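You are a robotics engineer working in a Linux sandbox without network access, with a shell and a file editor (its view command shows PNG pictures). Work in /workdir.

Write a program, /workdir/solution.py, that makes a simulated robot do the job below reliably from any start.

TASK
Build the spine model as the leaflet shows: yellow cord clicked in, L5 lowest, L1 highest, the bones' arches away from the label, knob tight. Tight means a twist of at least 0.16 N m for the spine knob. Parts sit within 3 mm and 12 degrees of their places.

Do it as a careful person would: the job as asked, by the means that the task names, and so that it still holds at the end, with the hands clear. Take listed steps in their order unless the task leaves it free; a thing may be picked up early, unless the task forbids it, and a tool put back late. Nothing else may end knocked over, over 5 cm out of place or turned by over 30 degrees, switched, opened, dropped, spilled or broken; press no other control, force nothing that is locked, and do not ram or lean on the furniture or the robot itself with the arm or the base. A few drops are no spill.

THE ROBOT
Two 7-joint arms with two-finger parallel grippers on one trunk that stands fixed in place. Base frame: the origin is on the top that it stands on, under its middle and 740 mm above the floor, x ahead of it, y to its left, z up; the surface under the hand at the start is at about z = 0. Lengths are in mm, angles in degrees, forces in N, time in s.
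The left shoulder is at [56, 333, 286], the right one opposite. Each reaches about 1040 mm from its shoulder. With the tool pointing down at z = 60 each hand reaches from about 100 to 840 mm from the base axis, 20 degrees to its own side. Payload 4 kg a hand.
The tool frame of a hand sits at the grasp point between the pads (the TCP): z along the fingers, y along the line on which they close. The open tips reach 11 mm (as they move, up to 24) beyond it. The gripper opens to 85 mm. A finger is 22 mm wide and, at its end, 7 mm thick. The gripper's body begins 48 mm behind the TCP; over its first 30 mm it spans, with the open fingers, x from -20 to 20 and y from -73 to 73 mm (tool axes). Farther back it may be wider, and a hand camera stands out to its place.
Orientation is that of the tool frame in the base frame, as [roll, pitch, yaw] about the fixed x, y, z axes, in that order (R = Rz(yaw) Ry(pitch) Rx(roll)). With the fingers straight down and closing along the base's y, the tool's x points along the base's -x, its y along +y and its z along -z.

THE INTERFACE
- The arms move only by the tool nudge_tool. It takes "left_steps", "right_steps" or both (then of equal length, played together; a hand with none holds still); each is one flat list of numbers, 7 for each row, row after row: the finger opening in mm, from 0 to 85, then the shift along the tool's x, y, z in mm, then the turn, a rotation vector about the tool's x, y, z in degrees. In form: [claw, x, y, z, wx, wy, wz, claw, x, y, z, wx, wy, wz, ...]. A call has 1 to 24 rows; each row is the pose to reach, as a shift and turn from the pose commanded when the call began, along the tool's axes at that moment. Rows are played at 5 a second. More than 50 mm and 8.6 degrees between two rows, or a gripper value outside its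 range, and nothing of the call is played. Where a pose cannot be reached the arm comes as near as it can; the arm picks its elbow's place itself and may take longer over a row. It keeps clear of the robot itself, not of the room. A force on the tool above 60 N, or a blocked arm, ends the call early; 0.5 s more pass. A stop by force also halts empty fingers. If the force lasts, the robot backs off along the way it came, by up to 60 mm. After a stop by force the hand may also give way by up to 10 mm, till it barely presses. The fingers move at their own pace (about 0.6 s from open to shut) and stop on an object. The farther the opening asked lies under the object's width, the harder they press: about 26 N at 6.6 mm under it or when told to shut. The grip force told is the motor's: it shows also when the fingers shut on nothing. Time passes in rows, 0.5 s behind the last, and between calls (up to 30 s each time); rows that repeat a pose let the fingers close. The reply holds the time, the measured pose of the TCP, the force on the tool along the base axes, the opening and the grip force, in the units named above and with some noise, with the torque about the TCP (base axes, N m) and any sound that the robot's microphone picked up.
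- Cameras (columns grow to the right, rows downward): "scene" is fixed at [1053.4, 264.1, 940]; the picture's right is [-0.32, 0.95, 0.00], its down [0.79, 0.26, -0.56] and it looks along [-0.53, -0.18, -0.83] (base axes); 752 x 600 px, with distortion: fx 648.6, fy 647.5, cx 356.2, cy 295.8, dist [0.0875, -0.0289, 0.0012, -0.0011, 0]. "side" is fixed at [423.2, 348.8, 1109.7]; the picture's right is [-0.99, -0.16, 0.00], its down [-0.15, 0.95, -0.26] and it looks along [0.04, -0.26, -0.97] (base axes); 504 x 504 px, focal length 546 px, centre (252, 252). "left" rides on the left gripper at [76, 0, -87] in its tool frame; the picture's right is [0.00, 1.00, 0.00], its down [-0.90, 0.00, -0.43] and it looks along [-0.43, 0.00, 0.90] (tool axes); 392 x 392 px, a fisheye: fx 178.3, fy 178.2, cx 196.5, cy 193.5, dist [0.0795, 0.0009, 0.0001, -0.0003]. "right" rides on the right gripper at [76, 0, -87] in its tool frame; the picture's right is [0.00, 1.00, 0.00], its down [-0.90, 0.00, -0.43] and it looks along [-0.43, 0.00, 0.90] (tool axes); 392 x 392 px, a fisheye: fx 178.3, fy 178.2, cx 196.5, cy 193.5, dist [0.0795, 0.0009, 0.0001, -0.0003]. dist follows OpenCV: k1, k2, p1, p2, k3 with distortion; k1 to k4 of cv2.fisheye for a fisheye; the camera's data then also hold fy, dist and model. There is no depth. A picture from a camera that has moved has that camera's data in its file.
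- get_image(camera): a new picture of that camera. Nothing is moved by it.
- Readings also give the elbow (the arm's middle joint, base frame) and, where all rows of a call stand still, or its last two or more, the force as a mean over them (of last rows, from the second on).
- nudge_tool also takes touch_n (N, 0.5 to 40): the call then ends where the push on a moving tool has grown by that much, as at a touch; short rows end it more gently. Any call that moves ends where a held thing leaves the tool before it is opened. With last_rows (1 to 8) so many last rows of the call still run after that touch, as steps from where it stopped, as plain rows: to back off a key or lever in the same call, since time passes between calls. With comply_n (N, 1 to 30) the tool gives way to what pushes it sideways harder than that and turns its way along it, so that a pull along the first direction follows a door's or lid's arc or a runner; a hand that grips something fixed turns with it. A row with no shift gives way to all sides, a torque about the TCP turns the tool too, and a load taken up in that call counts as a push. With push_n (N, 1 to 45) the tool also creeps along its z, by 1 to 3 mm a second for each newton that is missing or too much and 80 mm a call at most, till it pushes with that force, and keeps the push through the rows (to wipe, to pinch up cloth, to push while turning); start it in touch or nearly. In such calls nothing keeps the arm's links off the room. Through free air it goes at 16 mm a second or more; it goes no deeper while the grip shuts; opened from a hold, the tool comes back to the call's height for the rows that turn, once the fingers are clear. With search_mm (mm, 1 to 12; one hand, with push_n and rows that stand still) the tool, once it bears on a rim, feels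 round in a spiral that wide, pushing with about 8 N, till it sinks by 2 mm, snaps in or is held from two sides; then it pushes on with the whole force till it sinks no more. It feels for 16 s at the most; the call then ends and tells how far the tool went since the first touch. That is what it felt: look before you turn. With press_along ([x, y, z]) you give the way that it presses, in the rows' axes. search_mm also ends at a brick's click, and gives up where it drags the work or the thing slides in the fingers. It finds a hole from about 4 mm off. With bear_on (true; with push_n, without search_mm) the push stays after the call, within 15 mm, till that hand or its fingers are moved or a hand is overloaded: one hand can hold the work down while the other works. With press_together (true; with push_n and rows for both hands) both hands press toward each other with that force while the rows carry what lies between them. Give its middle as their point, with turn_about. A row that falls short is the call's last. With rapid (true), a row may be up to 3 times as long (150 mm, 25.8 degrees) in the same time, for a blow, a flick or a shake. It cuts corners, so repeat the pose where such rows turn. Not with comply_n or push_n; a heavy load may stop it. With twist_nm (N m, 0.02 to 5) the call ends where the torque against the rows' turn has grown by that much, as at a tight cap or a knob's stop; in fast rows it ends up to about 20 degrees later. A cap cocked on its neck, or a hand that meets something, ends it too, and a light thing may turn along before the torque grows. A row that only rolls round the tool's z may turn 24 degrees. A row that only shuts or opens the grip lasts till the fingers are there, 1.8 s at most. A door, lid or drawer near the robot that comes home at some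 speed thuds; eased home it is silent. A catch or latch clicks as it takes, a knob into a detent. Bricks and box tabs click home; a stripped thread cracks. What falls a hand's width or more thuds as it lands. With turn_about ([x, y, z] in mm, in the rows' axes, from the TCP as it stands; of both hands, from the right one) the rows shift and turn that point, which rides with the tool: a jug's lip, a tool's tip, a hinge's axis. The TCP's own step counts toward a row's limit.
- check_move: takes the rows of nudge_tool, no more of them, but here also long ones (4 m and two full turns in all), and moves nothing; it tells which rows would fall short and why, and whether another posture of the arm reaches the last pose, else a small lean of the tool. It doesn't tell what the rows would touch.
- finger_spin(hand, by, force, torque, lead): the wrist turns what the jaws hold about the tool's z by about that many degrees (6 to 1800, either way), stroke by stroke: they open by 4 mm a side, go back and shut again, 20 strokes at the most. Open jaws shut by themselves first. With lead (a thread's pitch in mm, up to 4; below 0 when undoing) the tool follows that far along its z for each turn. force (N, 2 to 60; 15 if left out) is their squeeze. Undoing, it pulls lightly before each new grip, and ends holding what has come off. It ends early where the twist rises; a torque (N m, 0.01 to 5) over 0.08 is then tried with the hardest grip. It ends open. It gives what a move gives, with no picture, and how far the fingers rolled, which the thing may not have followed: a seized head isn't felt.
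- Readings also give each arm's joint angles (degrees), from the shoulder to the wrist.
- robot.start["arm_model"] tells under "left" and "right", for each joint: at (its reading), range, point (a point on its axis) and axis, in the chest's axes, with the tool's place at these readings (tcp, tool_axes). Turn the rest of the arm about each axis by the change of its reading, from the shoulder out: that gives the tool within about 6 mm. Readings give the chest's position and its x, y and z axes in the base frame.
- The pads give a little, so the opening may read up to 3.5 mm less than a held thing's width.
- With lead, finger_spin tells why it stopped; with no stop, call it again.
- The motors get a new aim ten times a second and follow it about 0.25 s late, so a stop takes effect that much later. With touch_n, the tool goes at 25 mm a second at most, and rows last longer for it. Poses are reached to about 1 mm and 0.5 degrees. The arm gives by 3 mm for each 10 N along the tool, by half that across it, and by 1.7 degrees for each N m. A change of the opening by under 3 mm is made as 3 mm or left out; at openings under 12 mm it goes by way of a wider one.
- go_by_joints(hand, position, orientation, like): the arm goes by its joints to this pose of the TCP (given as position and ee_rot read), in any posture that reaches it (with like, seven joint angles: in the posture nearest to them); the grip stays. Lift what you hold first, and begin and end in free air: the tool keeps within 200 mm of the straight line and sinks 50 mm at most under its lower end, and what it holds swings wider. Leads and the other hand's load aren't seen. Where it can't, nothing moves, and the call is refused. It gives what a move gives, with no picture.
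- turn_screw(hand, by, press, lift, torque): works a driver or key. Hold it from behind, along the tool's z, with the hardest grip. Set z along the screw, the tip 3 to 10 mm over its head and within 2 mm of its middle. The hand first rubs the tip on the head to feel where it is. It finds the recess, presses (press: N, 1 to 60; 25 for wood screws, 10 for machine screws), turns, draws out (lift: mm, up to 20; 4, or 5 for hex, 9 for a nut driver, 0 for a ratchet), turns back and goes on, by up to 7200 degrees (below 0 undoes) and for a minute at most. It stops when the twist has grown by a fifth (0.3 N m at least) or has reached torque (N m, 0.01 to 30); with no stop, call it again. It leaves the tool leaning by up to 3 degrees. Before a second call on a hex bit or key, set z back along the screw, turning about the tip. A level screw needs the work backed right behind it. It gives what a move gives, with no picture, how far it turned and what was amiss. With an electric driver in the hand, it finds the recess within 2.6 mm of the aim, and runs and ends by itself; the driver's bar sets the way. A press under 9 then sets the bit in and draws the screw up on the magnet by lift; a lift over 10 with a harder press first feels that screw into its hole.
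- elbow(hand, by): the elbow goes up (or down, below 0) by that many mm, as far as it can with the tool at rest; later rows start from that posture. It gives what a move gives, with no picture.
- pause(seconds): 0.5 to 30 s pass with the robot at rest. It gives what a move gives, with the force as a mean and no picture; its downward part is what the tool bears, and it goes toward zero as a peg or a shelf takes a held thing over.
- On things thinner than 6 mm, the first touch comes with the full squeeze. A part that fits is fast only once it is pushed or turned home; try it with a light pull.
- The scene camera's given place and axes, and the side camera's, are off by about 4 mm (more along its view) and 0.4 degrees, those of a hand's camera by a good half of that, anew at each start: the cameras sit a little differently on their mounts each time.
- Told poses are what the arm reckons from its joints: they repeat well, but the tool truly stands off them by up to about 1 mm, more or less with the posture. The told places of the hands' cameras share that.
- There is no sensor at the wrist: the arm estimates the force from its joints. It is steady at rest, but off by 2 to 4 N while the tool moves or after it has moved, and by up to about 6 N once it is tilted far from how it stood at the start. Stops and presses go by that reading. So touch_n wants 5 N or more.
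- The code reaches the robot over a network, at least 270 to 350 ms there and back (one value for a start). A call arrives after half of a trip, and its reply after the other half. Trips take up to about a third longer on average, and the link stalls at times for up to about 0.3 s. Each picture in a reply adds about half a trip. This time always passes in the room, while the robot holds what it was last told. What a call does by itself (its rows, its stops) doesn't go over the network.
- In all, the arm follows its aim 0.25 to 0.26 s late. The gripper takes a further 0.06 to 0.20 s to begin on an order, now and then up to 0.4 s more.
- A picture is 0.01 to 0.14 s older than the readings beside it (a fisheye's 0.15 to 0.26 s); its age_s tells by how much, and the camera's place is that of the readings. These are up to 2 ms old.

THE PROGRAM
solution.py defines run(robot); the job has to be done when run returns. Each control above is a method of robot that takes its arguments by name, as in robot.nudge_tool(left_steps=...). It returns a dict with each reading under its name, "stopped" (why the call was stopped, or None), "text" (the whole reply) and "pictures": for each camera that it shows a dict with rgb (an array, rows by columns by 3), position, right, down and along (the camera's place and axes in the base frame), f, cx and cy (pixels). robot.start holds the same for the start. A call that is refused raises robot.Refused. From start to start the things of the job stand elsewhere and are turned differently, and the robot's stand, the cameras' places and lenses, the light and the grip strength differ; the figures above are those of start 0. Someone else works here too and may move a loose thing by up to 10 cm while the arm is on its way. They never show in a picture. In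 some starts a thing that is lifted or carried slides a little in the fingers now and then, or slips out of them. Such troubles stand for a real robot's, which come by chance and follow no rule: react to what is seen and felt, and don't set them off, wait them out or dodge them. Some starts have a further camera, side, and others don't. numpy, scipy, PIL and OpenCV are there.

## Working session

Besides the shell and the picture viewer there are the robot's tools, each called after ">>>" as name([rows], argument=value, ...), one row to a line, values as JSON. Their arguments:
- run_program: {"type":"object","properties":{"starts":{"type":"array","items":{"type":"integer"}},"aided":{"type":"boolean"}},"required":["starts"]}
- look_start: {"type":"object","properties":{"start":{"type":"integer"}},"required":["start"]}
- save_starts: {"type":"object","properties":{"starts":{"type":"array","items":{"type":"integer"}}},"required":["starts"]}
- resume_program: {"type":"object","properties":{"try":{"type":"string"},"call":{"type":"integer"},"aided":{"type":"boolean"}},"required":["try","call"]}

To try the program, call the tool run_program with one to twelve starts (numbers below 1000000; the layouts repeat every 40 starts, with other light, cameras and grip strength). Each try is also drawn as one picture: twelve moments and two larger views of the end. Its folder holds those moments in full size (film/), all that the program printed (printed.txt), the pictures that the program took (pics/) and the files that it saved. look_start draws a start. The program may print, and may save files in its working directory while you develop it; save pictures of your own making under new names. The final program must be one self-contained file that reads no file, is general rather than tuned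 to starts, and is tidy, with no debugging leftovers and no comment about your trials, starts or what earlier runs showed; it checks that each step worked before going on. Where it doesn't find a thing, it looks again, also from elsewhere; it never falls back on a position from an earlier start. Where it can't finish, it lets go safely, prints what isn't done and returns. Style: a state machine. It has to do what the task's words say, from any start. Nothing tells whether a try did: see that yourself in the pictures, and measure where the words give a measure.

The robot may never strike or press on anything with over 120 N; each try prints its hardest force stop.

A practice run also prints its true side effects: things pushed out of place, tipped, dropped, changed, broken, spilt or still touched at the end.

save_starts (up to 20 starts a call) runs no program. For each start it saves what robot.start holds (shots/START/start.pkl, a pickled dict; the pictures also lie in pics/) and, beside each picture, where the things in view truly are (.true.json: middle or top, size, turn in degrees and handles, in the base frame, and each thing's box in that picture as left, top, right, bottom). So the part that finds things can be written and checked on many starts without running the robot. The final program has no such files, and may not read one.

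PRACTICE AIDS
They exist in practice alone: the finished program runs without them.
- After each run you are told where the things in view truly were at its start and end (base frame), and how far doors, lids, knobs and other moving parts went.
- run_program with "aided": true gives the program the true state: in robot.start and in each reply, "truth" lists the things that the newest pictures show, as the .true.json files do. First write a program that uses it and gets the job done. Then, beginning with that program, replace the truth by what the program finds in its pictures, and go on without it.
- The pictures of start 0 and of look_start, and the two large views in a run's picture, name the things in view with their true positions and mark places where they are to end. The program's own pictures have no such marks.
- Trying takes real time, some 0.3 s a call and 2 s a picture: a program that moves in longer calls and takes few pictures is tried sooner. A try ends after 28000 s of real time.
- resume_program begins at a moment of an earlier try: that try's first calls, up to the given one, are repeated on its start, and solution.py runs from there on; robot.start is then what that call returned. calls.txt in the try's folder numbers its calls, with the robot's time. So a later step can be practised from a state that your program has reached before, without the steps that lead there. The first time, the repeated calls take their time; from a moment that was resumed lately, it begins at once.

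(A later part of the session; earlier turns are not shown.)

```bash
cd /workdir; cat src/60_plan.py
```

```text
# Planning grips and ways

def finger_reach(opening):
    """How far the fingertips stand beyond the TCP."""
    return np.sqrt(57 ** 2 - (opening / 2 - 5.5) ** 2) - 32.6


def hand_boxes(opening):
    """The hand as boxes in the tool frame (low corner, high corner), mirrored about y = 0."""
    half, tip = opening / 2, finger_reach(opening)
    return np.array([[(-11, half, tip - 37), (11, half + 8.5, tip)],
                     [(-19, -1, -48), (19, min(half + 32, 75), tip - 33)],
                     [(-20, -1, -80), (20, 73, -48)],
                     [(-38, -1, -100), (38, 66, -78)],
                     [(-47, -1, -360), (47, 47, -100)],
                     [(38, -1, -135), (102, 20, -75)],
                     [(0, -1, -175), (82, 47, -125)]])


def padded(points, margin):
    return np.c_[points, np.full(len(points), margin)]


MAST = np.r_[padded(column(0, 600)[::3], 28), padded(column(0, 60)[::3], 46),
             padded(np.array(list(product((-20, 0, 20, 40, 50, 60), (-17, 0, 17), [95]))), 14)]
ROBOT_BODY = np.concatenate([MAST] + [padded(column(0, 300)[::3] + [60, y, 0], 48) for y in (-330, 330)])
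REAR_WALL_X = -90.0
BOWS = (0, 30, -30, 60, -60, 100, -100)
NEIGHBOUR_Y, NEIGHBOUR_Z = -420.0, 280.0


def hand_gap(pose, opening, obstacles):
    """The least room between the hand and the obstacles, the table, the wall or the next workplace."""
    boxes, obstacles = hand_boxes(opening), np.r_[obstacles, ROBOT_BODY]
    low = pose.p + np.array([(boxes[1:] * side * axis).min(1).sum(1) for side in ([1, 1, 1], [1, -1, 1])
                             for axis in pose.R]).reshape(2, 3, -1).min(0).T
    table = low[:, 2].min() - 8
    room = min(low[:, 0].min() - REAR_WALL_X, np.maximum(low[:, 1] - NEIGHBOUR_Y, low[:, 2] - NEIGHBOUR_Z).min())
    local = (obstacles[:, :3] - pose.p) @ pose.R
    local[:, 1] = np.abs(local[:, 1])
    outside = np.maximum(np.maximum(boxes[:, None, 0] - local, local - boxes[:, None, 1]), 0)
    return min(table + 10 * (table > 0), room, float((np.linalg.norm(outside, axis=2) - obstacles[:, 3]).min()))


def point_gap(points, obstacles):
    return float((distance.cdist(points, obstacles[:, :3]) - obstacles[:, 3]).min())


def path_gap(arm, path, opening, obstacles, load=None):
    """The least room along a path for the hand, the arm and a load given in the tool frame."""
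    gap, tall = np.inf, obstacles[obstacles[:, 2] > 100]
    for a, b in zip(path, path[1:]):
        for pose in line(a, b, 16.0):
            gap = min(gap, hand_gap(pose, opening, obstacles), point_gap(arm.links(pose), tall) - 46)
            if load is not None:
                gap = min(gap, point_gap(pose.p + load @ pose.R.T, np.r_[obstacles, ROBOT_BODY]) - 5)
            if gap < 0:
                return gap
    return gap


def overflight(path, load, obstacles):
    """How much of a path a load spends high up or over other things and the table's edges."""
    points = np.array([pose.p + load[::3] @ pose.R.T for pose in path])
    heights = points[..., 2].min(1)
    room = cKDTree(obstacles[:, :2]).query(points[..., :2])[0].min(1)
    room = np.minimum(room, TABLE_SIDE - 15 - np.abs(points[..., 1]).max(1))
    return float(np.sum((ramp(room - heights / 15, 28, 6) + 0.1) * (1 + heights / 150)))


class Grip:
    """A way to hold a part: where the pads meet it, the hand's turn and tilt, and the fingertips' height."""

    def __init__(self, point, yaw, width, floor, opening, tilt=0.0, skew=0.0, slack=2.0, effort=0.0):
        self.point, self.yaw, self.tilt, self.skew = np.array(point, float), yaw + skew, tilt, skew
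        self.width, self.floor, self.opening, self.slack = width, floor, opening, slack
        self.effort = effort + abs(tilt) / 20 + (skew / 15) ** 2 + max(tilt, 0) / 25

    def pose(self, place):
        """The tool pose that has the middle of the pads, at the height of the contact, on the point."""
        yaw, angle = place.yaw + self.yaw, np.radians(abs(self.tilt))
        depth, slope = self.point[2] - self.floor, max(np.tan(angle), 1e-6)
        middle = (min(depth / slope, 22 / np.cos(angle) - depth * slope) - depth * slope) / 2
        tip = place(at(self.point, self.floor + 11 * np.sin(angle)))
        tip = tip + np.sign(self.tilt) * (11 * np.cos(angle) - middle) * heading(yaw)
        return Pose(tip, yaw, self.tilt).back(finger_reach(self.width))

    def holds(self, width):
        return width > 2 and abs(width - self.width) < self.slack


class CordGrip(Grip):
    """A grip on the fallen cord. Its tilt is the one that the hand has with the cord upright."""

    def __init__(self, height, yaw, tilt, effort):
        super().__init__((0, 0, height), yaw, 8.0, 0, 24, tilt, slack=3)
        self.effort = effort

    def pose(self, place):
        tip = place(self.point - [11 * abs(np.cos(np.radians(self.tilt))) - 3.5, 0, 0])
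        tilt = (self.tilt - place.lean) * np.cos(np.radians(self.yaw))
        return Pose(tip, place.yaw + self.yaw, tilt).back(finger_reach(self.width))


def working_grips(thing):
    """Grips that let the part be put in its place."""
    shape = thing.shape
    if thing.raised:
        return []
    if thing.fallen:
        return [CordGrip(height, 0, tilt, abs(tilt - 42) / 20 - height / 30)
                for height, tilt in product((161, 144, 127), (45, 38, 55))]
    if shape is OVERTURNED[SACRUM]:
        return [Grip((x, 11, 10), yaw, 54, 3, 72, -55, slack=5) for x, yaw in ((15, 0), (-15, 180))]
    if thing.overturned:
        return [Grip((0, 0, 14), 270, shape.width, 4, shape.width + 14, -55)]
    if shape is DISC:
        return [Grip((0, 0, 5), yaw, 48.8, 1.2, 60) for yaw in (90, 270)]
    if shape is SACRUM:
        return [Grip((0, 11, 28), yaw, 55.2, 13, 72) for yaw in (0, 180)]
    if shape is KNOB:
        return [Grip((0, 0, 9), yaw, 29.2, 4, 44) for yaw in range(0, 360, 20)]
    if shape is CORD:
        return [Grip((0, 0, 167), yaw, 8.0, 153, 32, slack=3) for yaw in range(0, 360, 20)]
    return [Grip((0, 0, 14), yaw, shape.width - 0.1, 5, shape.width + 14, slack=1.4, effort=effort)
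            for yaw, effort in ((90, 0.0), (270, 0.6))]


def fetching_grips(thing):
    """Any grips that will do to carry the part to a better spot."""
    shape = thing.shape
    if shape is CORD:
        return [CordGrip(height, yaw, tilt, abs(tilt - 90) / 15 + abs(height - 90) / 30)
                for height, yaw, tilt in product(range(30, 151, 20), (0, 180), (90, 68, 112)) if thing.fallen]
    if shape is DISC:
        handles = [((0, 0, 5), 90, 41, 1.2, 60, 10), ((0, 0, 5), 0, 39, 1.2, 54, 10)]
    elif isinstance(shape, Sacrum):
        handles = [((0, 11, 10), 0, 62, 2, 82, 10) if thing.overturned else ((0, 11, 28), 0, 62, 12, 82, 10)]
    elif shape is KNOB:
        handles = [((0, 0, 8), yaw, 29, 2, 44, 3) for yaw in (0, 60, 120)]
    else:
        handles = [((0, -1, 14), 90, shape.width - 2, 4, shape.width + 12, 5), ((0, 64, 13), 90, 10, 3, 30, 7),
                   ((43, 32, 19.5), 10, 9, 3, 24, 6.5), ((-43, 32, 19.5), -10, 9, 3, 24, 6.5)]
    return [Grip(point, yaw + flip, width, floor, opening, tilt, skew, slack + 8 * thing.raised)
            for point, yaw, width, floor, opening, slack in handles for flip in (0, 180)
            for tilt in (0, -15, -25, -35, -42, -49, -56, -63, 15, 30, 45)
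            for skew in (range(-40, 41, 10) if shape is DISC else range(-32, 33, 8))]


class Layout:
    """What is known of the things on the table and on the stand."""

    def __init__(self):
        self.loose, self.built, self.failed_grasps, self.ghosts = [], [], [], []
        self.stand = self.leaflet = self.block = self.bare = self.trouble = None

    def seat(self):
        """The height at which the next part comes to rest on the rod."""
        return STAND.height + sum(shape.height for shape in self.built if shape is not CORD)

    def on_stand(self, z, local=(0, 0, 0), turned=0.0):
        return Place(at(self.stand(local), z), self.stand.yaw + turned)

    def next_place(self):
        """Where the next part is to end."""
        if STEPS[len(self.built)] is CORD:
            return self.on_stand(CORD_SEAT, SACRUM.socket)
        return self.on_stand(self.seat())

    def model(self, rod_margin):
        parts = [padded(self.stand(STAND.solid), 3), padded(self.stand(column(28, 242)), rod_margin)]
        z = STAND.height
        for shape in self.built:
            if shape is CORD:
                parts.append(Thing(CORD, self.on_stand(CORD_SEAT, SACRUM.socket)).solid(14))
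            else:
                parts.append(Thing(shape, self.on_stand(z)).solid(8))
                z += shape.height
        return np.concatenate(parts)

    def obstacles(self, without=None):
        """Points to keep clear of, each with its margin."""
        parts = [self.model(5 if without and apart(without.centre(), self.stand.p) < 40 else 14)]
        parts += [thing.solid(2.5 if thing.shape is not CORD else 7 if thing.fallen else 14)
                  for thing in self.loose if thing is not without]
        if self.block is not None:
            parts.append(padded(self.block(CORD.block), 3))
        if self.leaflet is not None:
            parts.append(padded(self.leaflet(LEAFLET), np.minimum(8 + LEAFLET[:, 2] / 10, 17)))
        return np.concatenate(parts)

    def free_spots(self, thing):
        """Bare spots of the table with room around them for the hand, whichever way the thing lies."""
        obstacles = np.r_[self.obstacles(thing), ROBOT_BODY + [0, 0, 0, 90]]
        spots = TABLE[self.bare][::7]
        room = distance.cdist(spots[:, :2], obstacles[:, :2]) - obstacles[:, 3]
        needed = np.where(obstacles[:, 2] > 60, 125, thing.shape.radius + 28)
        return spots[(room > needed).all(1) & (spots[:, 0] > 200)]

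    def failures(self, grasp):
        """How often much the same grasp has failed."""
        return sum(np.linalg.norm(grasp.p - other.p) < 20 and np.trace(grasp.R.T @ other.R) > 2.8
                   for other in self.failed_grasps)


class Plan:
    """How one part is picked up, and where the hand then takes it: to the stand or, as a fetch, to a better spot."""

    def __init__(self, arm, thing, grip, effort):
        self.arm, self.thing, self.grip, self.effort = arm, thing, grip, effort
        self.fetch = False
        self.way_out = None

    @property
    def grasp(self):
        return self.arm.wound(self.grip.pose(self.thing.place))

    def way_in(self, layout):
        """The way to the grasp, or None where something stands in it."""
        grasp, obstacles = self.grasp, layout.obstacles(self.thing)
        hover = grasp.back(HOVER)
        way = self.arm.route(self.arm.pose, hover)
        clear = (path_gap(self.arm, [hover, grasp], self.grip.opening, obstacles) > 0
                 and path_gap(self.arm, way, 85, np.r_[obstacles, self.thing.solid(1)]) > 0)
        return way + [grasp] if clear else None

    def ways_out(self, layout, arms, start):
        """Clear ways for the held part, first those that pass over the fewest things."""
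        grasp, shape, obstacles = self.grasp, self.thing.shape, layout.obstacles(self.thing)
        solid = self.thing.place(np.r_[shape.solid, shape.solid * [1, 1, 0]])
        load = (solid - grasp.p) @ grasp.R
        obstacles[:, 3] = np.minimum(obstacles[:, 3], distance.cdist(obstacles[:, :2], solid[:, :2]).min(1) - 7)
        if self.fetch or self.thing.overturned:
            goals = islice(goals_on_table(layout, arms, self) if self.fetch else goals_on_end(layout, self), 3)
        else:
            goals = goals_on_stand(layout, self)
        for goal in goals:
            ways = sorted(([start] + way for way in self.ways_to(goal, start, layout.stand)),
                          key=lambda way: overflight(way, load, obstacles))
            yield from islice((way for way in ways if all(map(self.arm.reaches, way[1:])) and path_gap(
                self.arm, way if self.fetch else way[:-1], self.grip.width, obstacles, load) > 0), 3)

    def ways_to(self, goal, start, stand):
        """A part is carried low and raised only beside the stand. The cord hangs too low to pass over the rod."""
        arm, side = self.arm, bearing(start.p - stand.p)
        if self.fetch or self.thing.overturned:
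            goal = goal.moved(LIFT * UP)
            yield from (arm.arc(start, goal, bow) for bow in BOWS)
        elif self.thing.shape is CORD:
            sweep = wrap(bearing(goal.p - stand.p) - side)
            stops = [Pose(at(stand.p, 285) + 45 * heading(side + share * sweep), goal.yaw, goal.tilt)
                     for share in np.linspace(0, 1, 2 + int(abs(sweep) / 40))]
            yield arm.route(start, stops[0]) + stops[1:] + line(stops[-1], goal)
        else:
            for reach, turned in product((125, 150, 175, 205), range(-75, 76, 25)):
                spot = at(stand.p, start.p[2]) + reach * heading(side + turned)
                stop = Pose(spot, bearing(spot - arm.shoulder) + arm.sign * arm.roll(goal))
                if reach < apart(start.p, stand.p) + 30:
                    yield from (arm.arc(start, stop, bow) + arm.route(stop, goal) for bow in BOWS)
        yield arm.route(start, goal)


def plans_for(layout, arms, thing, grips):
    """The plans that leave the hand room at the part, the easiest first."""
    others = layout.obstacles(thing)
    near = others[np.linalg.norm(others[:, :2] - thing.place.p[:2], axis=1) < 420]
    near, tall = np.r_[near, thing.solid(0.8)], others[others[:, 2] > 100]
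    plans = []
    for arm in arms:
        for grip in grips:
            plan = Plan(arm, thing, grip, grip.effort + 0.7 * arm.parked)
            grasp = plan.grasp
            if not (arm.reaches(grasp) and arm.reaches(grasp.back(HOVER))) or layout.failures(grasp) > 1:
                continue
            if min(hand_gap(grasp, grip.opening, near), point_gap(arm.links(grasp), tall) - 46) > 0:
                room = min(hand_gap(grasp, grip.opening, others), point_gap(arm.links(grasp), tall) - 60)
                plan.effort += max(0, 1 - room / 12) + max(0, abs(arm.roll(grasp) - 170) - 145) / 15
                plan.effort += max(0, 1 - (arm.span - arm.stretch(grasp)) / 20) + 2 * layout.failures(grasp)
                plans.append(plan)
    return plans


def goals_on_stand(layout, plan):
    """The hand's poses that hold the part just above its way onto the stand."""
    shape, grip = plan.thing.shape, plan.grip
    if shape is CORD:
        places = [layout.on_stand(SOCKET_TOP + 14, SACRUM.socket, 270 + skew - grip.yaw)
                  for skew in ((0, -16, 16, -40, 40, -65, 65) if plan.thing.fallen else (0, -16, 16))]
    elif shape is KNOB:
        facing = bearing(layout.stand.p - plan.arm.shoulder) - layout.stand.yaw - grip.yaw
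        places = [layout.on_stand(OVER_STUD, turned=facing + plan.arm.sign * roll) for roll in (180, 120, 240)]
    else:
        places = [layout.on_stand(OVER_STUD, turned=turned) for turned in np.arange(0, 360, shape.period)]
        places.sort(key=lambda place: abs(wrap(place.yaw + grip.yaw - layout.stand.yaw - 90)))
    return list(filter(plan.arm.reaches, (plan.arm.wound(grip.pose(place)) for place in places)))


def goals_on_table(layout, arms, plan):
    """The hand's poses that set a fetched part down where an arm that works at the stand can pick it up."""
    arm, thing = plan.arm, plan.thing
    workers = [a for a in arms if 225 < apart(layout.stand.p, a.shoulder) < 660]
    spots = [spot for spot in layout.free_spots(thing)
             if apart(spot, thing.centre()) > 40 and any(320 < apart(spot, a.shoulder) < 650 for a in workers)]
    obstacles, upset = layout.obstacles(thing), thing.fallen or thing.overturned
    for spot in sorted(spots, key=lambda spot: apart(spot, thing.centre()))[:400:4]:
        swing = bearing(spot - arm.shoulder) - bearing(thing.centre() - arm.shoulder)
        for turned in (0, 30, -30, 70, -70, 120, -120, 180) if upset else (0, 30, -30):
            laid = Thing(thing.shape, thing.laid(spot, thing.place.yaw + swing + turned))
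            pose = arm.wound(plan.grip.pose(laid.place))
            if not arm.reaches(pose) or apart(arm.wrist(pose), arm.shoulder) < 290:
                continue
            if upset and not (point_gap(laid.solid(0)[:, :3], obstacles) > 25
                              and plans_for(layout, workers, laid, working_grips(laid))):
                continue
            if path_gap(arm, [pose.moved(LIFT * UP), pose, pose.back(HOVER)], plan.grip.opening, obstacles) > 4:
                yield pose
                break


def drawn_back(pose):
    """Where the hand ends once it has tipped a part that stood on end."""
    return pose.moved(-70 * heading(pose.yaw) - 24 * UP)


def goals_on_end(layout, plan):
    """The hand's poses that stand an overturned part on its far end, with room for tipping it onto its base."""
    arm, thing, obstacles = plan.arm, plan.thing, layout.obstacles(plan.thing)
    for spot in sorted(layout.free_spots(thing), key=lambda spot: apart(spot, thing.centre()))[::4]:
        for roll in sorted((25, 60, 95, 265, 300, 325), key=lambda roll: abs(roll - arm.roll(plan.grasp))):
            yaw = bearing(spot - arm.shoulder) + arm.sign * roll
            pose = Pose(at(spot, 60) + 35 * heading(yaw), yaw, 45)
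            way = [pose.moved(LIFT * UP), pose, drawn_back(pose), drawn_back(pose).back(HOVER)]
            if all(map(arm.reaches, way)) and path_gap(arm, way, plan.grip.opening, obstacles) > 4:
                yield pose
                break


def options(layout, arms, things):
    """Plans for any one of the things: first those that go straight to the stand, then fetches."""
    plans = [plan for thing in things for plan in plans_for(layout, arms, thing, working_grips(thing))]
    plans.sort(key=lambda plan: plan.effort
               + np.interp(apart(plan.thing.centre(), layout.stand.p), [0, 200, 600], [0, 5, 8]))
    yield from (plan for plan in plans if plan.thing.overturned or goals_on_stand(layout, plan))
    plans = [plan for thing in things for plan in plans_for(layout, arms, thing, fetching_grips(thing))]
    for plan in sorted(plans, key=lambda plan: (plan.effort // 1.5, plan.arm.parked, plan.effort)):
        plan.fetch = True
        yield plan


def close_views(layout, arm):
    """Sets of poses from which the camera sees one thing from nearby and from three sides, the best set first."""
    sets = []
    for thing in layout.loose:
        facing = bearing(thing.centre() - arm.shoulder)
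        poses = [Pose(at(thing.centre(), thing.shape.height + 55), facing + arm.sign * roll) for roll in (30, 150, 270)]
        if thing.shape is not CORD and 330 < apart(thing.centre(), arm.shoulder) < 640:
            room = path_gap(arm, [arm.above(poses[0])] + poses + [arm.above(poses[2])], 85, layout.obstacles())
            if room > 8:
                sets.append((min(room, 30) + 25 * (thing.shape is DISC), poses))
    return [poses for _, poses in sorted(sets, key=lambda entry: -entry[0])]
```

```bash
cd /workdir; sed -n 1,330p src/70_job.py
```

```text
# The job

SURVEY_POSES = [Pose([290, 170, 330], 180), Pose([240, -120, 330], 180), Pose([500, 40, 330], 180),
                Pose([650, 100, 305], 165, -25), Pose([420, -50, 330], 90)]
FURTHER_POSES = [Pose([330, -60, 330], 0), Pose([400, 230, 330], 0), Pose([430, 220, 330], 270),
                 Pose([660, 250, 320], 180, -30), Pose([560, -30, 330], 140, -20)]
OFFSETS = [(0, 0), (0, 0), (0, 1), (0, -1), (1.8, 0), (-1.8, 0), (0, 2), (0, -2),
           (2, 1.3), (-2, -1.3), (2, -1.3), (-2, 1.3)]
WIGGLES = [(0, 0, 0), (0, 0, 4), (0, 0, -4), (0, 0.8, 0), (0, -0.8, 0), (1.2, 0, 0), (-1.2, 0, 0)]
LOWEST_HAND = 198.0         # any lower, and the stud meets the gripper's body
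TWIST = 0.25                # N m: well over tight, and short of turning the stand
PATIENCE = 8                # setbacks allowed for one part


class State(Enum):
    UNFOLD = auto()
    SURVEY = auto()
    CHOOSE = auto()
    CALIBRATE = auto()
    APPROACH = auto()
    PICK = auto()
    CARRY = auto()
    SET_DOWN = auto()
    TURN_OVER = auto()
    THREAD = auto()
    PLUG_IN = auto()
    PUT_ON_KNOB = auto()
    TIGHTEN = auto()
    CHECK = auto()
    RECOVER = auto()
    GIVE_UP = auto()
    FINISH = auto()
    END = auto()


class Job:
    """The state machine. Each state is the method of its name, which returns the next state."""

    def __init__(self, robot):
        self.robot = robot
        self.arms = [Arm(robot, "left"), Arm(robot, "right")]
        self.layout = Layout()
        self.plan = self.hold = self.failed = None
        self.setbacks = self.choices = 0
        self.screwed = 0.0
        self.reviewed = self.tight = self.wrong_end = False

    def run(self):
        state = State.UNFOLD
        while state is not State.END:
            try:
                state = getattr(self, state.name.lower())()
            except (Setback, self.robot.Refused, ValueError, IndexError) as setback:
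                print(f"Setback in {state.name.lower()}: {setback}.")
                self.setbacks, self.failed = self.setbacks + 1, state
                if state in (State.GIVE_UP, State.FINISH):
                    state = State.FINISH if state is State.GIVE_UP else State.END
                else:
                    state = State.RECOVER if self.setbacks <= PATIENCE else State.GIVE_UP

    # States

    def unfold(self):
        """Brings both arms into their working posture, the right one out of the way."""
        left, right = self.arms
        for arm in self.arms:
            arm.move(line(arm.pose, arm.pose.level(HIGH_Z)))
        right.unfold(right.parking)
        right.parked = True
        left.unfold(SURVEY_POSES[0].level(HIGH_Z))
        return State.SURVEY

    def survey(self):
        """Looks over the whole table, and from further places while something is missing."""
        layout, arm = self.layout, self.use(self.arms[0])
        wanted, stand = STEPS[len(layout.built):], None
        pictures = [] if layout.trouble is None else self.look_around(layout.trouble, 75)
        for count, pose in enumerate(SURVEY_POSES + FURTHER_POSES, 1):
            arm.travel(arm.wound(pose), opening=85)
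            pictures.append(arm.look())
            if count >= len(SURVEY_POSES) + min(len(layout.ghosts) // 2 * 3, len(FURTHER_POSES)):
                stand = stand or find_stand(pictures, layout.stand)
                layout.loose = find_parts(pictures, wanted, stand, layout.ghosts, layout.trouble) if stand else []
                if stand and len(layout.loose) == len(wanted):
                    break
        if stand is None:
            raise Setback("the stand and its label are not to be seen")
        score, leaflet = find_leaflet(pictures)
        layout.stand, layout.leaflet = stand, leaflet if score > 0.55 else layout.leaflet
        for thing in layout.loose:
            if thing.shape is CORD and thing.place.p[2] == CORD_IN_BLOCK:
                layout.block = Place(at(thing.place.p, 0))
        layout.bare = find_bare(pictures, layout.loose)
        note('survey', len(pictures), layout.stand.p, layout.stand.yaw, 'leaflet', score, leaflet.p, leaflet.yaw, [(t.shape.name, t.centre()[:3 if t.place.p[2] else 2], *([t.place.yaw, t.place.lean] if t.fallen else [])) for t in layout.loose])  # DEV
        return State.CHOOSE

    def choose(self):
        """Takes the leaflet's next part, and finds an arm, a grip and a way for it."""
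        layout = self.layout
        if len(layout.built) == len(STEPS):
            return State.FINISH
        shape = STEPS[len(layout.built)]
        things = [thing for thing in layout.loose if thing.shape in (shape, OVERTURNED.get(shape))]
        self.choices += 1
        if self.choices > 2 * PATIENCE:
            raise Setback(f"no headway with the {shape.name}")
        self.arm.rise()
        self.arm.untwist()
        for plan in options(layout, self.arms, things):
            if self.has_way(plan):
                self.plan = plan
                note('plan', shape.name, plan.arm.name, 'fetch' * plan.fetch, plan.grip.point, plan.grip.yaw, plan.grip.tilt, plan.grasp.p, plan.arm.roll(plan.grasp), plan.way_out[-1].p, plan.arm.roll(plan.way_out[-1]), sum(q.p[2] > 290 for q in plan.way_out), len(plan.way_out), plan.arm.read("joint angles"))  # DEV
                return State.APPROACH if plan.arm.calibrated else State.CALIBRATE
            note('  rejected', shape.name, plan.arm.name, plan.fetch, plan.grip.yaw, plan.grip.tilt, plan.arm.roll(plan.grasp))  # DEV
        raise Setback(f"the {shape.name} is {'out of reach' if things else 'not to be seen'}")

    def calibrate(self):
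        """Finds how the camera sits on the hand, from pictures of the same things from several sides."""
        layout, arm, pictures = self.layout, self.arm, []
        poses = next((views for views in close_views(layout, arm)
                      if arm.can(arm.route(arm.pose, views[0]) + views)), [])
        if poses:
            arm.travel(arm.above(poses[0]), opening=85)
            pictures.append(arm.look())
            if not self.undisturbed(pictures[0], poses[0].p):
                return State.SURVEY
            for pose in poses + [arm.above(poses[-1])]:
                arm.move(line(arm.pose, pose))
                pictures.append(arm.look())
        else:
            pictures += self.look_around(self.plan.thing.centre(), 0)
        pictures += self.look_around(layout.stand.p, 0)
        stand = Thing(STAND, layout.stand)
        marks = [thing for thing in layout.loose if thing.shape is not CORD and not thing.raised]
        arm.mount = find_mount(pictures, [stand] + marks, arm.mount)
        arm.calibrated, layout.stand = True, stand.place
        return State.CHOOSE

    def approach(self):
        """Goes to the part, looking on the way whether all is still where it was."""
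        plan, arm, thing = self.plan, self.arm, self.plan.thing
        hover = plan.grasp.back(HOVER)
        arm.travel(arm.above(hover), opening=85)
        if not self.undisturbed(arm.look(), thing.centre()):
            return State.SURVEY
        arm.move(line(arm.pose, hover))
        arm.mend_drift(0.8)
        picture = arm.look()
        if self.layout.trouble is not None and thing.shape in OVERTURNED and not thing.raised:
            place = find_overturned(picture, thing)
            if place is not None:
                print(f"The {thing.shape.name} lies upside down.")
                thing.shape, thing.place = OVERTURNED[thing.shape], place
                return State.CHOOSE
        fit = measure(picture, thing)
        if fit is None:
            self.layout.ghosts.append(thing.centre())
            raise Setback(f"the {thing.shape.name} is not where it was")
        if thing.shape in VERTEBRAE and not thing.raised:
            levels = [shape for shape in VERTEBRAE if shape not in self.layout.built]
            if min(levels, key=lambda shape: colour_misfit(picture, shape, fit.place)) is not thing.shape:
                raise Setback(f"this is not the {thing.shape.name}")
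        shift, period = apart(fit.place.p, thing.place.p), 360 if thing.fallen else thing.shape.period
        turned = wrap(fit.place.yaw - thing.place.yaw, period) if period else 0.0
        note('near', thing.shape.name, fit.place.p - thing.place.p, turned, fit.share)  # DEV
        thing.place = Place(fit.place.p, R=turn("z", turned) @ thing.place.R)
        clear = hand_gap(plan.grasp, plan.grip.opening, self.layout.obstacles(thing)) > -2
        as_planned = shift < 8 and abs(turned) < 10 and abs(plan.grasp.yaw - hover.yaw) < 20
        return State.PICK if clear and as_planned else State.CHOOSE

    def pick(self):
        """Closes on the part and lifts it."""
        plan, arm, thing = self.plan, self.arm, self.plan.thing
        grasp = plan.grasp
        above = grasp.back(HOVER - 2)
        self.layout.failed_grasps.append(grasp)
        way = line(arm.pose, above, 5) + [above] + line(above, grasp.moved(-RAISED_SLACK * thing.raised * UP), 5)
        if not arm.follow(way, opening=plan.grip.opening, touch_n=9):
            if (grasp.p - arm.measured()[0]) @ grasp.R[:, 2] > 3:
                raise Setback(f"the hand met something at the {thing.shape.name}")
            arm.go(arm.pose.back(1.0))
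        width = arm.grip(0)
        note('grip', thing.shape.name, width, arm.measured()[0] - grasp.p)  # DEV
        if not plan.grip.holds(width):
            raise Setback(f"the grip on the {thing.shape.name} is {width:.1f} mm wide")
        self.layout.failed_grasps.pop()
        self.hold = thing.place.within(*arm.measured())
        self.hold.p[1] = thing.place.within(grasp.p, grasp.R).p[1]
        self.bring(line(arm.pose, grasp.moved(LIFT * UP), 15))
        return State.CARRY

    def carry(self):
        """Takes the held part along the planned way."""
        plan = self.plan
        self.bring(line(self.arm.pose, plan.way_out[1]) + plan.way_out[2:])
        if plan.fetch or plan.thing.overturned:
            return State.SET_DOWN if plan.fetch else State.TURN_OVER
        return {CORD: State.PLUG_IN, KNOB: State.PUT_ON_KNOB}.get(plan.thing.shape, State.THREAD)

    def set_down(self):
        """Puts the held part on the table."""
        plan, arm = self.plan, self.arm
        arm.go(arm.pose.moved((0.5 - LIFT) * UP), step=5, touch_n=8)
        self.check_grip()
        place = self.held()
        if place.p[2] > 14 + plan.thing.place.p[2] and self.setbacks <= PATIENCE:
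            self.layout.bare &= np.linalg.norm(TABLE - at(place.p, 0), axis=2) > 100
            raise Setback(f"something is in the way of setting the {plan.thing.shape.name} down")
        self.let_go(plan.grip.opening)
        plan.thing.place = plan.thing.laid(place(plan.thing.middle), place.yaw + 180 * self.wrong_end)
        self.wrong_end = False
        arm.move(line(arm.pose, arm.pose.back(HOVER)))
        note('down', place.p, place.yaw)  # DEV
        return State.CHOOSE

    def turn_over(self):
        """Stands the overturned part on its far end and draws the hand back, so that it swivels onto its base."""
        arm = self.arm
        arm.go(arm.pose.moved(-LIFT * UP), step=5, touch_n=8)
        note('on end', arm.measured()[0], arm.read('force'), arm.width(), arm.look() and '')  # DEV
        self.check_grip()
        arm.go(drawn_back(arm.pose), step=5, touch_n=30)
        note('drawn', arm.measured()[0], arm.read('force'), arm.width(), arm.reply['stopped'], arm.look() and '')  # DEV
        self.let_go(self.plan.grip.opening)
        self.layout.trouble = at(arm.pose.p, 0)
        arm.move(line(arm.pose, arm.pose.back(HOVER)))
        note('let go', arm.look() and '')  # DEV
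        return State.SURVEY

    def thread(self):
        """Brings the part's hole over the stud and lowers it, trying a little aside where it lands on the stud."""
        for x, y in OFFSETS:
            target = self.touch_stud(self.layout.stand.R @ [x, y, 0])
            foot = self.held().p[2]
            if foot > STAND.stud_top - 7:
                self.hold.p[2] += foot - STAND.stud_top
            elif self.slide_on(target):
                self.let_go(self.plan.grip.width + 10)
                return State.CHECK
            self.raise_to(OVER_STUD)
        raise Setback(f"the {self.plan.thing.shape.name} does not go onto the rod")

    def plug_in(self):
        """Pushes the cord into the sacrum's socket until it snaps in."""
        layout, arm, pushes = self.layout, self.arm, 0
        for attempt, (x, y) in enumerate(OFFSETS):
            beside = layout.stand(SACRUM.socket + [18, 6, 0])
            self.bring(line(arm.pose, arm.pose.moved(at(beside - self.held().p, 0)), 20))
            sacrum = Fit(self.sight(), SACRUM, layout.on_stand(STAND.height), ON_TABLE * [[0.2], [0.2], [0.5]])
            target = Place(sacrum.place(SACRUM.socket + [x, y, 0]), self.held().yaw)
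            note('socket', target.p - layout.stand(SACRUM.socket), sacrum.share, wrap(sacrum.place.yaw - layout.stand.yaw))  # DEV
            self.bring(line(arm.pose, self.aim(target, SOCKET_TOP + 10), 15))
            arm.mend_drift(0.8)
            foot = self.lower(target, CORD_SEAT - 2, step=2, touch=8)
            note('cord', (x, y), self.held().p - at(target.p, 0), arm.read('force'))  # DEV
            if foot < SOCKET_TOP - 5 + min(attempt, 4):
                pushes += 1
                arm.go(arm.pose.moved(-14 * UP), step=1, touch_n=24)
                note('push', self.held().p - at(target.p, 0), arm.read('force'))  # DEV
                if "snap" in arm.reply["text"]:
                    note('pushed', arm.pose.p, arm.measured()[0], arm.read('force'))  # DEV
                    self.let_go(30)
                    note('unloaded', arm.pose.p, arm.measured()[0], arm.read('force'))  # DEV
                    return State.CHECK
            self.raise_to(SOCKET_TOP + 16)
            if pushes == 2 and self.plan.thing.fallen:
                self.wrong_end = True
                break
        raise Setback("the cord does not snap in")

    def put_on_knob(self):
        """Learns the stud's height with the knob's flat underside, then lets the knob sink onto the stud."""
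        arm = self.arm
        for side in (1, -1, 1):
            self.touch_stud(4.5 * side * arm.R[:, 1])
            self.hold.p[2] += self.held().p[2] - STAND.stud_top
            self.raise_to(OVER_STUD)
            self.touch_stud(np.zeros(3))
            if self.held().p[2] > STAND.stud_top - 3.5:
                arm.follow([arm.pose] * 2, search_mm=4, push_n=8)
                arm.adopt()
                self.check_grip()
                note('search', self.held().p - self.layout.stand.p, arm.read('force'))  # DEV
            aside = at(self.held().p - self.layout.stand.p, 0)
            if np.linalg.norm(aside) > 3:
                self.bring(line(arm.pose, arm.pose.moved(aside * (1.5 / np.linalg.norm(aside) - 1)), 2))
            if abs(self.held().p[2] - KNOB_START) < 2.2:
                self.let_go(self.plan.grip.opening)
                self.screwed = 0.0
                return State.TIGHTEN
            self.raise_to(OVER_STUD + 5)
        raise Setback("the knob does not go onto the stud")

    def tighten(self):
        """Spins the knob down a little at a time, keeping the hand level with it, until it is tight twice running."""
        arm, grip, rises = self.arm, self.plan.grip, 0
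        facing = arm.pose.yaw - grip.yaw - self.layout.stand.yaw
        pose = arm.wound(grip.pose(self.layout.on_stand(KNOB_START, turned=facing)))
        if np.linalg.norm(pose.p - arm.pose.p) > 15:
            arm.travel(pose.back(20), opening=grip.opening)
        arm.go(pose, step=4, touch_n=8)
        for _ in range(18):
            height = pose.p[2] - self.screwed
            if abs(arm.pose.p[2] - height) > 1.5:
                note('relevel', arm.pose.p[2], height)  # DEV
                arm.go(arm.pose.level(height), step=2, touch_n=8)
            stop = arm.spin(40 if rises else 270, lead=PITCH, torque=TWIST, force=15)["stopped"] or ""
            self.screwed = min(self.screwed + PITCH * abs(arm.reply.get("fingers rolled", 0)) / 360, KNOB_TRAVEL)
            note('spin', arm.reply.get('fingers rolled'), stop, arm.measured()[0], arm.read('ft_torque'), arm.roll(arm.pose))  # DEV
            if "nothing" in stop:
                break
            rises = rises + 1 if "twist" in stop else 0
            if rises == 2:
                self.tight = True
                self.layout.stand = Place(at(arm.pose.p, 0), self.layout.stand.yaw)
                return State.CHECK
        raise Setback("the knob does not get tight")

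    def check(self):
        """Looks whether the part has come to rest in its place."""
        layout, arm, thing = self.layout, self.arm, self.plan.thing
        arm.rise()
        for yaw in arm.pose.yaw + arm.sign * np.array([0, 70, 140]) * (1 if arm.roll(arm.pose) < 170 else -1):
            arm.travel(arm.above(Pose(layout.stand.p - 50 * heading(yaw), yaw)), opening=85)
            if is_seated(arm.look(), thing.shape, layout.next_place()):
                if thing.shape is KNOB and not self.tight:
                    return State.TIGHTEN
```

```bash
cd /workdir; sed -n 330,520p src/70_job.py; cat src/40_shapes.py
```

```text
                    return State.TIGHTEN
                layout.loose.remove(thing)
                layout.built.append(thing.shape)
                self.setbacks, self.choices, self.reviewed = 0, 0, False
                layout.ghosts, layout.trouble = [], None
                return State.CHOOSE
        raise Setback(f"the {thing.shape.name} is not in its place")

    def recover(self):
        """Gets the hand free, setting down what it still holds, and looks afresh: first at the rod, if it was there."""
        layout = self.layout
        if self.failed not in (State.UNFOLD, State.SURVEY, State.CHOOSE, State.CALIBRATE, State.RECOVER):
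            layout.trouble = at(self.arm.pose.p, 0)
        if self.failed in (State.THREAD, State.PLUG_IN, State.PUT_ON_KNOB) and self.hold and self.setbacks > 1:
            self.arm.calibrated = False
        if self.find_room():
            return State.CARRY
        if self.failed is State.CARRY:
            at_rod = self.plan.thing.shape is not CORD and apart(layout.trouble, layout.stand.p) < 30
        else:
            at_rod = self.failed in (State.THREAD, State.PUT_ON_KNOB, State.TIGHTEN)
        return State.CHECK if at_rod else State.SURVEY

    def give_up(self):
        """Sets down what the hand still holds."""
        if self.find_room():
            self.carry()
            self.set_down()
        return State.FINISH

    def finish(self):
        """Tells what is left undone and takes the hand away."""
        left = ", ".join(shape.name for shape in STEPS[len(self.layout.built):])
        print(f"Not done: {left}." if left else "The spine model is built.")
        if self.hold is not None:
            self.arm.go(self.arm.pose.moved(-self.held().p[2] * UP), step=5, touch_n=8)
            self.let_go(self.plan.grip.opening)
        self.arm.rise()
        self.arm.untwist()
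        self.arm.park()
        return State.END

    # Moving and holding

    def use(self, arm):
        """Gives the table to this arm."""
        for other in self.arms:
            if other is not arm:
                other.park()
        self.arm = arm
        return arm

    def has_way(self, plan):
        """Whether the arm can follow a clear way to the part and on with it. The plan keeps the way on."""
        arm, way_in = plan.arm, plan.way_in(self.layout)
        if way_in and self.use(arm).can(way_in):
            for plan.way_out in plan.ways_out(self.layout, self.arms, plan.grasp.moved(LIFT * UP)):
                if arm.can(way_in + plan.way_out):
                    return True
        return False

    def held(self):
        return self.hold.carried(*self.arm.measured())

    def aim(self, target, z):
        """The tool pose that has the held part upright over the target, with its foot at z."""
        pose = pose_like(np.zeros(3), target.R @ self.hold.R.T, self.arm.pose.yaw)
        return pose.moved(at(target.p, z) - pose.R @ self.hold.p)

    def bring(self, path):
        arrived = self.arm.follow(path)
        self.check_grip()
        if not arrived:
            raise Setback(f"the {self.plan.thing.shape.name} did not get where it was sent")

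    def lower(self, target, z, step, touch):
        """Lowers the held part until its foot is at z or it touches. Returns the foot's height."""
        foot = self.held().p[2]
        self.arm.follow(line(self.arm.pose, self.aim(target, foot), step)
                        + line(self.aim(target, foot), self.aim(target, z), step), touch_n=touch)
        self.check_grip()
        return self.held().p[2]

    def raise_to(self, z):
        self.bring(line(self.arm.pose, self.arm.pose.moved((z - self.held().p[2]) * UP), 8))

    def touch_stud(self, aside):
        """Lowers the held part onto the stud, or that far aside of it. Returns the place aimed at."""
        self.sight()
        arm, stand, period, yaw = self.arm, self.layout.stand, self.plan.thing.shape.period, self.held().yaw
        target = Place(stand.p + aside, yaw - (wrap(yaw - stand.yaw, period) if period else 0.0))
        self.bring(line(arm.pose, self.aim(target, OVER_STUD - 5), 15))
        arm.mend_drift(0.8)
        self.lower(target, STAND.stud_top - (14 if self.plan.thing.shape is KNOB else 10), step=2, touch=7)
        note('stud', self.plan.thing.shape.name, aside[:2], stand.R.T @ (self.held().p - stand.p), arm.read('force'))  # DEV
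        return target

    def slide_on(self, target):
        """Takes a part that is on the stud down the rod as far as the hand can go, with a wiggle where it catches."""
        depth = max(self.layout.seat() + 0.5, LOWEST_HAND - self.arm.measured()[0][2] + self.held().p[2])
        for x, y, turned in WIGGLES:
            foot = self.lower(Place(target([x, y, 0]), target.yaw + turned), depth, step=4, touch=10)
            note('rod', (x, y, turned), target.R.T @ (self.held().p - target.p), depth, self.arm.read('force'))  # DEV
            if foot < max(depth + 3.5, STAND.shoulder - 8):
                return True
            self.raise_to(foot + 4)
        return False

    def check_grip(self):
        if not self.plan.grip.holds(self.arm.width()) or "left the tool" in self.arm.reply["text"]:
            note('SLIP', self.plan.thing.shape.name, self.held().p, self.arm.width())  # DEV
            self.hold = None
            raise Setback(f"the {self.plan.thing.shape.name} has slipped from the fingers")

    def let_go(self, opening):
        self.arm.grip(opening)
        self.hold = None

    def find_room(self):
        """Raises the hand. Where it holds a part, plans a way to a free spot for it and returns True."""
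        arm, plan = self.arm, self.plan
        if self.hold is None:
            if arm.opening == 0 and arm.width() > 1:
                arm.grip(min(arm.width() + 10, 85))
            arm.rise()
            return False
        arm.rise()
        self.check_grip()
        plan.fetch = True
        for plan.way_out in plan.ways_out(self.layout, self.arms, arm.pose):
            if arm.can(plan.way_out):
                return True
        plan.way_out = [arm.pose] + arm.route(arm.pose, plan.grasp.moved(LIFT * UP))
        return True

    # Looking

    def look_around(self, spot, distance):
        """Pictures of a spot from up to three sides, taken from travel height."""
        arm, pictures = self.arm, []
        for roll in (40, 160, 280):
            yaw = bearing(spot - arm.shoulder) + arm.sign * roll
            pose = arm.above(Pose(spot - distance * heading(yaw), yaw))
            way = arm.route(arm.pose, pose)
            if path_gap(arm, way[len(way) // 2:], 85, self.layout.obstacles()) > 0 and arm.can(way):
                arm.travel(pose, opening=85)
                pictures.append(arm.look())
        return pictures

    def sight(self):
        """Measures the stand, and how the part lies in the fingers, in one picture."""
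        arm, layout, shape = self.arm, self.layout, self.plan.thing.shape
        picture = arm.look()
        if not self.plan.thing.fallen:
            stand, confirmed = measure_stand(picture, layout.stand)
            if stand is None:
                raise Setback("the stand is not where it was")
            if confirmed or apart(stand.p, layout.stand.p) > 1.5:
                layout.stand = stand
        p, R = arm.measured()
        self.hold = measure_hold(picture, shape, self.held(), p, R)
        return picture

    def undisturbed(self, picture, spot):
        """Whether the tall things, and all things near the spot, are still where they were seen."""
        layout = self.layout
        for thing in [] if self.reviewed else layout.loose + [Thing(STAND, layout.stand)]:
            centre, tall = thing.centre(), layout.obstacles(thing)
            near = apart(centre, spot) < (330 if thing.shape in (STAND, CORD) else 200)
            if near and shows(picture, thing.shape, centre):
                hidden = point_gap(np.linspace(centre, picture.position, 30), tall[tall[:, 2] > 60]) < 12
                if (thing.shape is STAND or not hidden) and measure(picture, thing) is None:
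                    print(f"The {thing.shape.name} seems to have been moved.")
                    note('MOVED', thing.shape.name, centre)  # DEV
                    self.reviewed = True
                    return False
        return True


def run(robot):
    Job(robot).run()


# The things of the job

def oval(width, depth, z=0.0, y=0.0, power=2.4, count=16):
    """Points and outward normals of a level, rounded oval."""
    t = (np.arange(count) + 0.5) * 2 * np.pi / count
    half = np.array([width, depth]) / 2
    xy = half * d / (np.abs(d) ** power).sum(1, keepdims=True) ** (1 / power)
    normal = np.sign(xy) * np.abs(xy / half) ** (power - 1) / half
    normal /= np.linalg.norm(normal, axis=1, keepdims=True)
    return np.c_[xy + [0, y], np.full(count, z)], np.c_[normal, np.zeros(count)]


def ring(*args, **options):
    return oval(*args, **options)[0]


def circle(diameter, z=0.0, count=16):
    return ring(diameter, diameter, z, power=2, count=count)


def oblong(width, depth, z, y=0.0, count=7):
    """Points and outward normals on the sides of a level rectangle."""
    rows = []
    for side in (-1, 1):
        rows += [(t * width, y + side * depth / 2, z, 0, side, 0) for t in np.linspace(-0.35, 0.35, count)]
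        rows += [(side * width / 2, y + t * depth, z, side, 0, 0) for t in np.linspace(-0.25, 0.25, 5)]
    return np.array(rows, float)[:, :3], np.array(rows, float)[:, 3:]


def mirrored(*points):
    return np.array([(side * x, y, z) for x, y, z in points for side in (-1, 1)], float)


def column(low, high):
    return np.arange(low, high + 1, 7.0)[:, None] * UP


def silhouette(eye, upper, lower):
    """The outermost points of two level ovals as seen from the eye, and which of them face away from it."""
    flat = [eye + (points - eye) * eye[2] / (eye[2] - points[:, 2:]) for points, _ in (upper, lower)]
    outer = ((flat[0] - flat[1]) * upper[1]).sum(1, keepdims=True) > 0
    points, normals = np.where(outer, upper[0], lower[0]), np.where(outer, upper[1], lower[1])
    return points, normals, ((eye - points) * normals).sum(1) < 0.08 * eye[2]


class Shape:
    """A kind of thing. Its origin is under its hole and its local +y is its back.

    probes: (look, weight, points) by which it is known; around: points of the table beside it;
    solid: points that the hand has to keep clear of; period: the turn after which it looks the same."""

    period = 360.0
    middle = np.zeros(3)

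    def image(self, picture):
        return picture.rgb[..., 2]

    def shown(self, picture, points, normals):
        return picture.sees(points)

    def off_pads(self, picture, points):
        """Which points of a held outline lie clear of the pads, whose shade shifts the edge."""
        return np.abs((points - picture.data["position"]) @ picture.data["right"]) < 0.41 * picture.opening

    def hole(self):
        points, normals = oblong(10.6, 7.6, self.height)
        return points, -normals

    def outline(self, eye, held):
        points, normals = (np.concatenate(side) for side in zip(*self.edges(eye, held)))
        return points, normals, np.cross(UP, normals)


class Disc(Shape):
    name, height, radius, period = "disc", 9.0, 25.0, 180.0
    probes = [("blue", 1.0, ring(35, 21, 9))]
    around = ring(60, 44)
    solid = np.r_[ring(49, 33, 9, count=24), ring(25, 16, 9, count=8)]

    def edges(self, eye, held):
        points, normals, far = silhouette(eye, *(oval(48.8, 32.7, z, power=2.45, count=48) for z in (9, 0)))
        return [(points[far | held], normals[far | held]), self.hole()]


class Vertebra(Shape):
    height, radius = 24.0, 48.0
    middle = np.array([0.0, 25.0, 0.0])
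    around = np.r_[np.roll(ring(68, 48), -7, axis=0)[:10],
                   mirrored((35, 15, 0), (33, 44, 0), (22, 56, 0), (14, 66, 0))]
    arch = np.r_[mirrored((13, 22, 20), (13, 30, 20), (7, 40, 20), (22, 27, 20), (18, 38, 26)),
                 [[0, 46, 18], [0, 52, 18]]]
    probes = [("pale", 1.0, ring(34, 22, 24, count=12)), ("pale", 1.2, arch),
              ("dull", 0.3, np.array([[0.0, 27.0, 20.0]]))]

    def __init__(self, level, span, tip_colour):
        self.name, self.tip_colour = f"L{level}", np.array(tip_colour)
        self.width, self.depth = 41.1 + 2.9 * level, 31.0 + level
        self.tips = np.r_[mirrored((span - 5, 30, 20)), [[0, 63, 14]]]
        self.solid = np.r_[ring(self.width, self.depth, 24, count=24), ring(25, 16, 24, count=8), self.arch + 3 * UP,
                           mirrored((span, 31, 22), (span - 7, 30, 22), (28, 28, 22), (4, 60, 20)), [[0, 68, 18]]]

    def edges(self, eye, held):
        points, normals, far = silhouette(eye, *(oval(self.width, self.depth, z, power=2.35, count=48)
                                                 for z in (24, 0)))
        front, canal = points[:, 1] < 0.25 * self.depth, np.abs(points[:, 0]) < 7
        free = (front & (far | held)) | (canal & far)
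        return [(points[free], normals[free]), self.hole()]


class Sacrum(Shape):
    name, height, radius = "sacrum", 36.0, 45.0
    middle = np.array([0.0, 11.0, 0.0])
    socket = np.array([0.0, 28.0, 36.0])
    probes = [("pale", 1.0, np.r_[ring(72, 46, 36, 11, count=20), mirrored((18, 11, 36))]),
              ("pale", 0.2, np.array([[0.0, -8.0, 36.0], [0.0, 19.0, 36.0]])),
              ("dull", 0.2, np.array([[0.0, 0.0, 36.0], [0.0, 29.0, 36.0]]))]
    around = ring(104, 72, 0, 11)
    solid = np.r_[ring(89, 56, 33, 11, count=32), ring(45, 28, 36, 11, count=10)]

    def edges(self, eye, held):
        points, normals, far = silhouette(eye, oval(80, 55.4, 36, 11.2, 2.5, 48), oval(89, 55.4, 30.5, 11.2, 2.5, 48))
        rim, outward = oval(12, 12, power=2, count=20)
        return [(points[far], normals[far]), self.hole(), (rim + self.socket, -outward)]


class OverturnedSacrum(Sacrum):
    probes = [("pale", 1.0, np.r_[ring(76, 44, 8, 11, count=20), ring(40, 38, 36, 11, count=10)]),
              ("pale", 0.2, np.array([[0.0, -8.0, 36.0], [0.0, 28.0, 36.0]])),
              ("dull", 0.2, np.array([[0.0, 0.0, 36.0]]))]
    solid = np.r_[ring(91, 56, 6, 11, count=32), ring(52, 52, 36, 11, count=16)]

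    def edges(self, eye, held):
        return [silhouette(eye, oval(52, 49, 36, 11.2, 2.5, 48), oval(91, 55.4, 5, 11.2, 2.5, 48))[:2], self.hole()]


class Knob(Shape):
    name, height, radius, period = "knob", 15.0, 15.0, 0.0
    probes = [("dark", 1.0, circle(20, 15, 12)), ("brass", 0.3, circle(7, 15, 6))]
    around = circle(42)
    solid = circle(30, 15)

    def image(self, picture):
        return picture.rgb[..., 0] + 0.5 * (picture.rgb[..., 1] - picture.rgb[..., 2])

    def edges(self, eye, held):
        points, normals, far = silhouette(eye, *(oval(29, 29, z, power=2, count=24) for z in (15, 0)))
        bore, outward = oval(6.3, 6.3, 15, power=2, count=10)
        return [oval(10.8, 10.8, 15, power=2, count=20), (bore, -outward), (points[far | held], -normals[far | held])]


class Stand(Shape):
    name, height, radius = "stand", 20.0, 62.0
    stud_top, shoulder = 242.0, 218.0
    probes = [("dark", 1.0, np.r_[circle(104, 20)[:10], circle(56, 20, 8)]),
              ("cream", 0.5, mirrored((6, -43, 20), (14, -43, 20), (23, -43, 20)))]
    around = circle(142, 0, 24)
    solid = np.r_[circle(124, 20, 48), circle(95, 20, 24)]

    def image(self, picture):
        return 2 * (picture.rgb[..., 2] - picture.rgb[..., 0])

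    def shown(self, picture, points, normals):
        inside = picture.sample(picture.looks["dark"], points - 9 * normals)
        outside = picture.sample(picture.looks["wood"], points + 9 * normals)
        return picture.sees(points) & (inside > 0.4) & (outside > 0.4)

    def edges(self, eye, held):
        return [silhouette(eye, *(oval(124, 124, z, power=2, count=72) for z in (20, 0)))[:2]]


class Label(Shape):
    face = np.array([(x, y, 20.0) for x in range(-24, 25, 8) for y in (-46, -40)])
    around = np.r_[mirrored((5, -54, 20), (14, -53, 20), (33, -42, 20), (8, -32, 20), (22, -32, 20))]

    def image(self, picture):
        return picture.rgb[..., 0]

    def edges(self, eye, held):
        return [oblong(56, 12, 20, -43, count=15)]


class Cord(Shape):
    name, height, radius, period, thickness = "cord", 179.0, 28.0, 0.0, 9.0
    probes = [("yellow", 1.0, column(40, 170))]
    solid = column(0, 179)
    block = np.r_[circle(56, 31, 24), circle(30, 31, 8)]

    def image(self, picture):
        return 2 * (picture.rgb[..., 1] - picture.rgb[..., 2])

    def off_pads(self, picture, points):
        return points[:, 2] < points[:, 2].min() + 135

    def outline(self, eye, held):
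        side = heading(bearing(eye) + 90)
        rows = [(z * UP + 4.5 * s * side, s * side, UP) for z in np.linspace(12 if held else 36, 150, 14)
                for s in (-1, 1)]
        for z, way in [(174.5, UP), (4.5, -UP)][:2 if held else 1]:
            view = (z * UP - eye) / np.linalg.norm(z * UP - eye)
            out = way - (way @ view) * view
            for angle in np.radians(np.linspace(-40, 40, 5)):
                normal = np.cos(angle) * out / np.linalg.norm(out) + np.sin(angle) * side
                rows.append((z * UP + 4.5 * normal, normal, np.cross(view, normal)))
        return tuple(np.array(rows).transpose(1, 0, 2))


DISC, SACRUM, KNOB, STAND, LABEL, CORD = Disc(), Sacrum(), Knob(), Stand(), Label(), Cord()
VERTEBRAE = [Vertebra(5, 44, (0.02, 0.45)), Vertebra(4, 42, (-0.22, 0.42)), Vertebra(3, 45, (-0.33, -0.06)),
             Vertebra(2, 41, (0.04, -0.14)), Vertebra(1, 37, (0.25, 0.11))]
```

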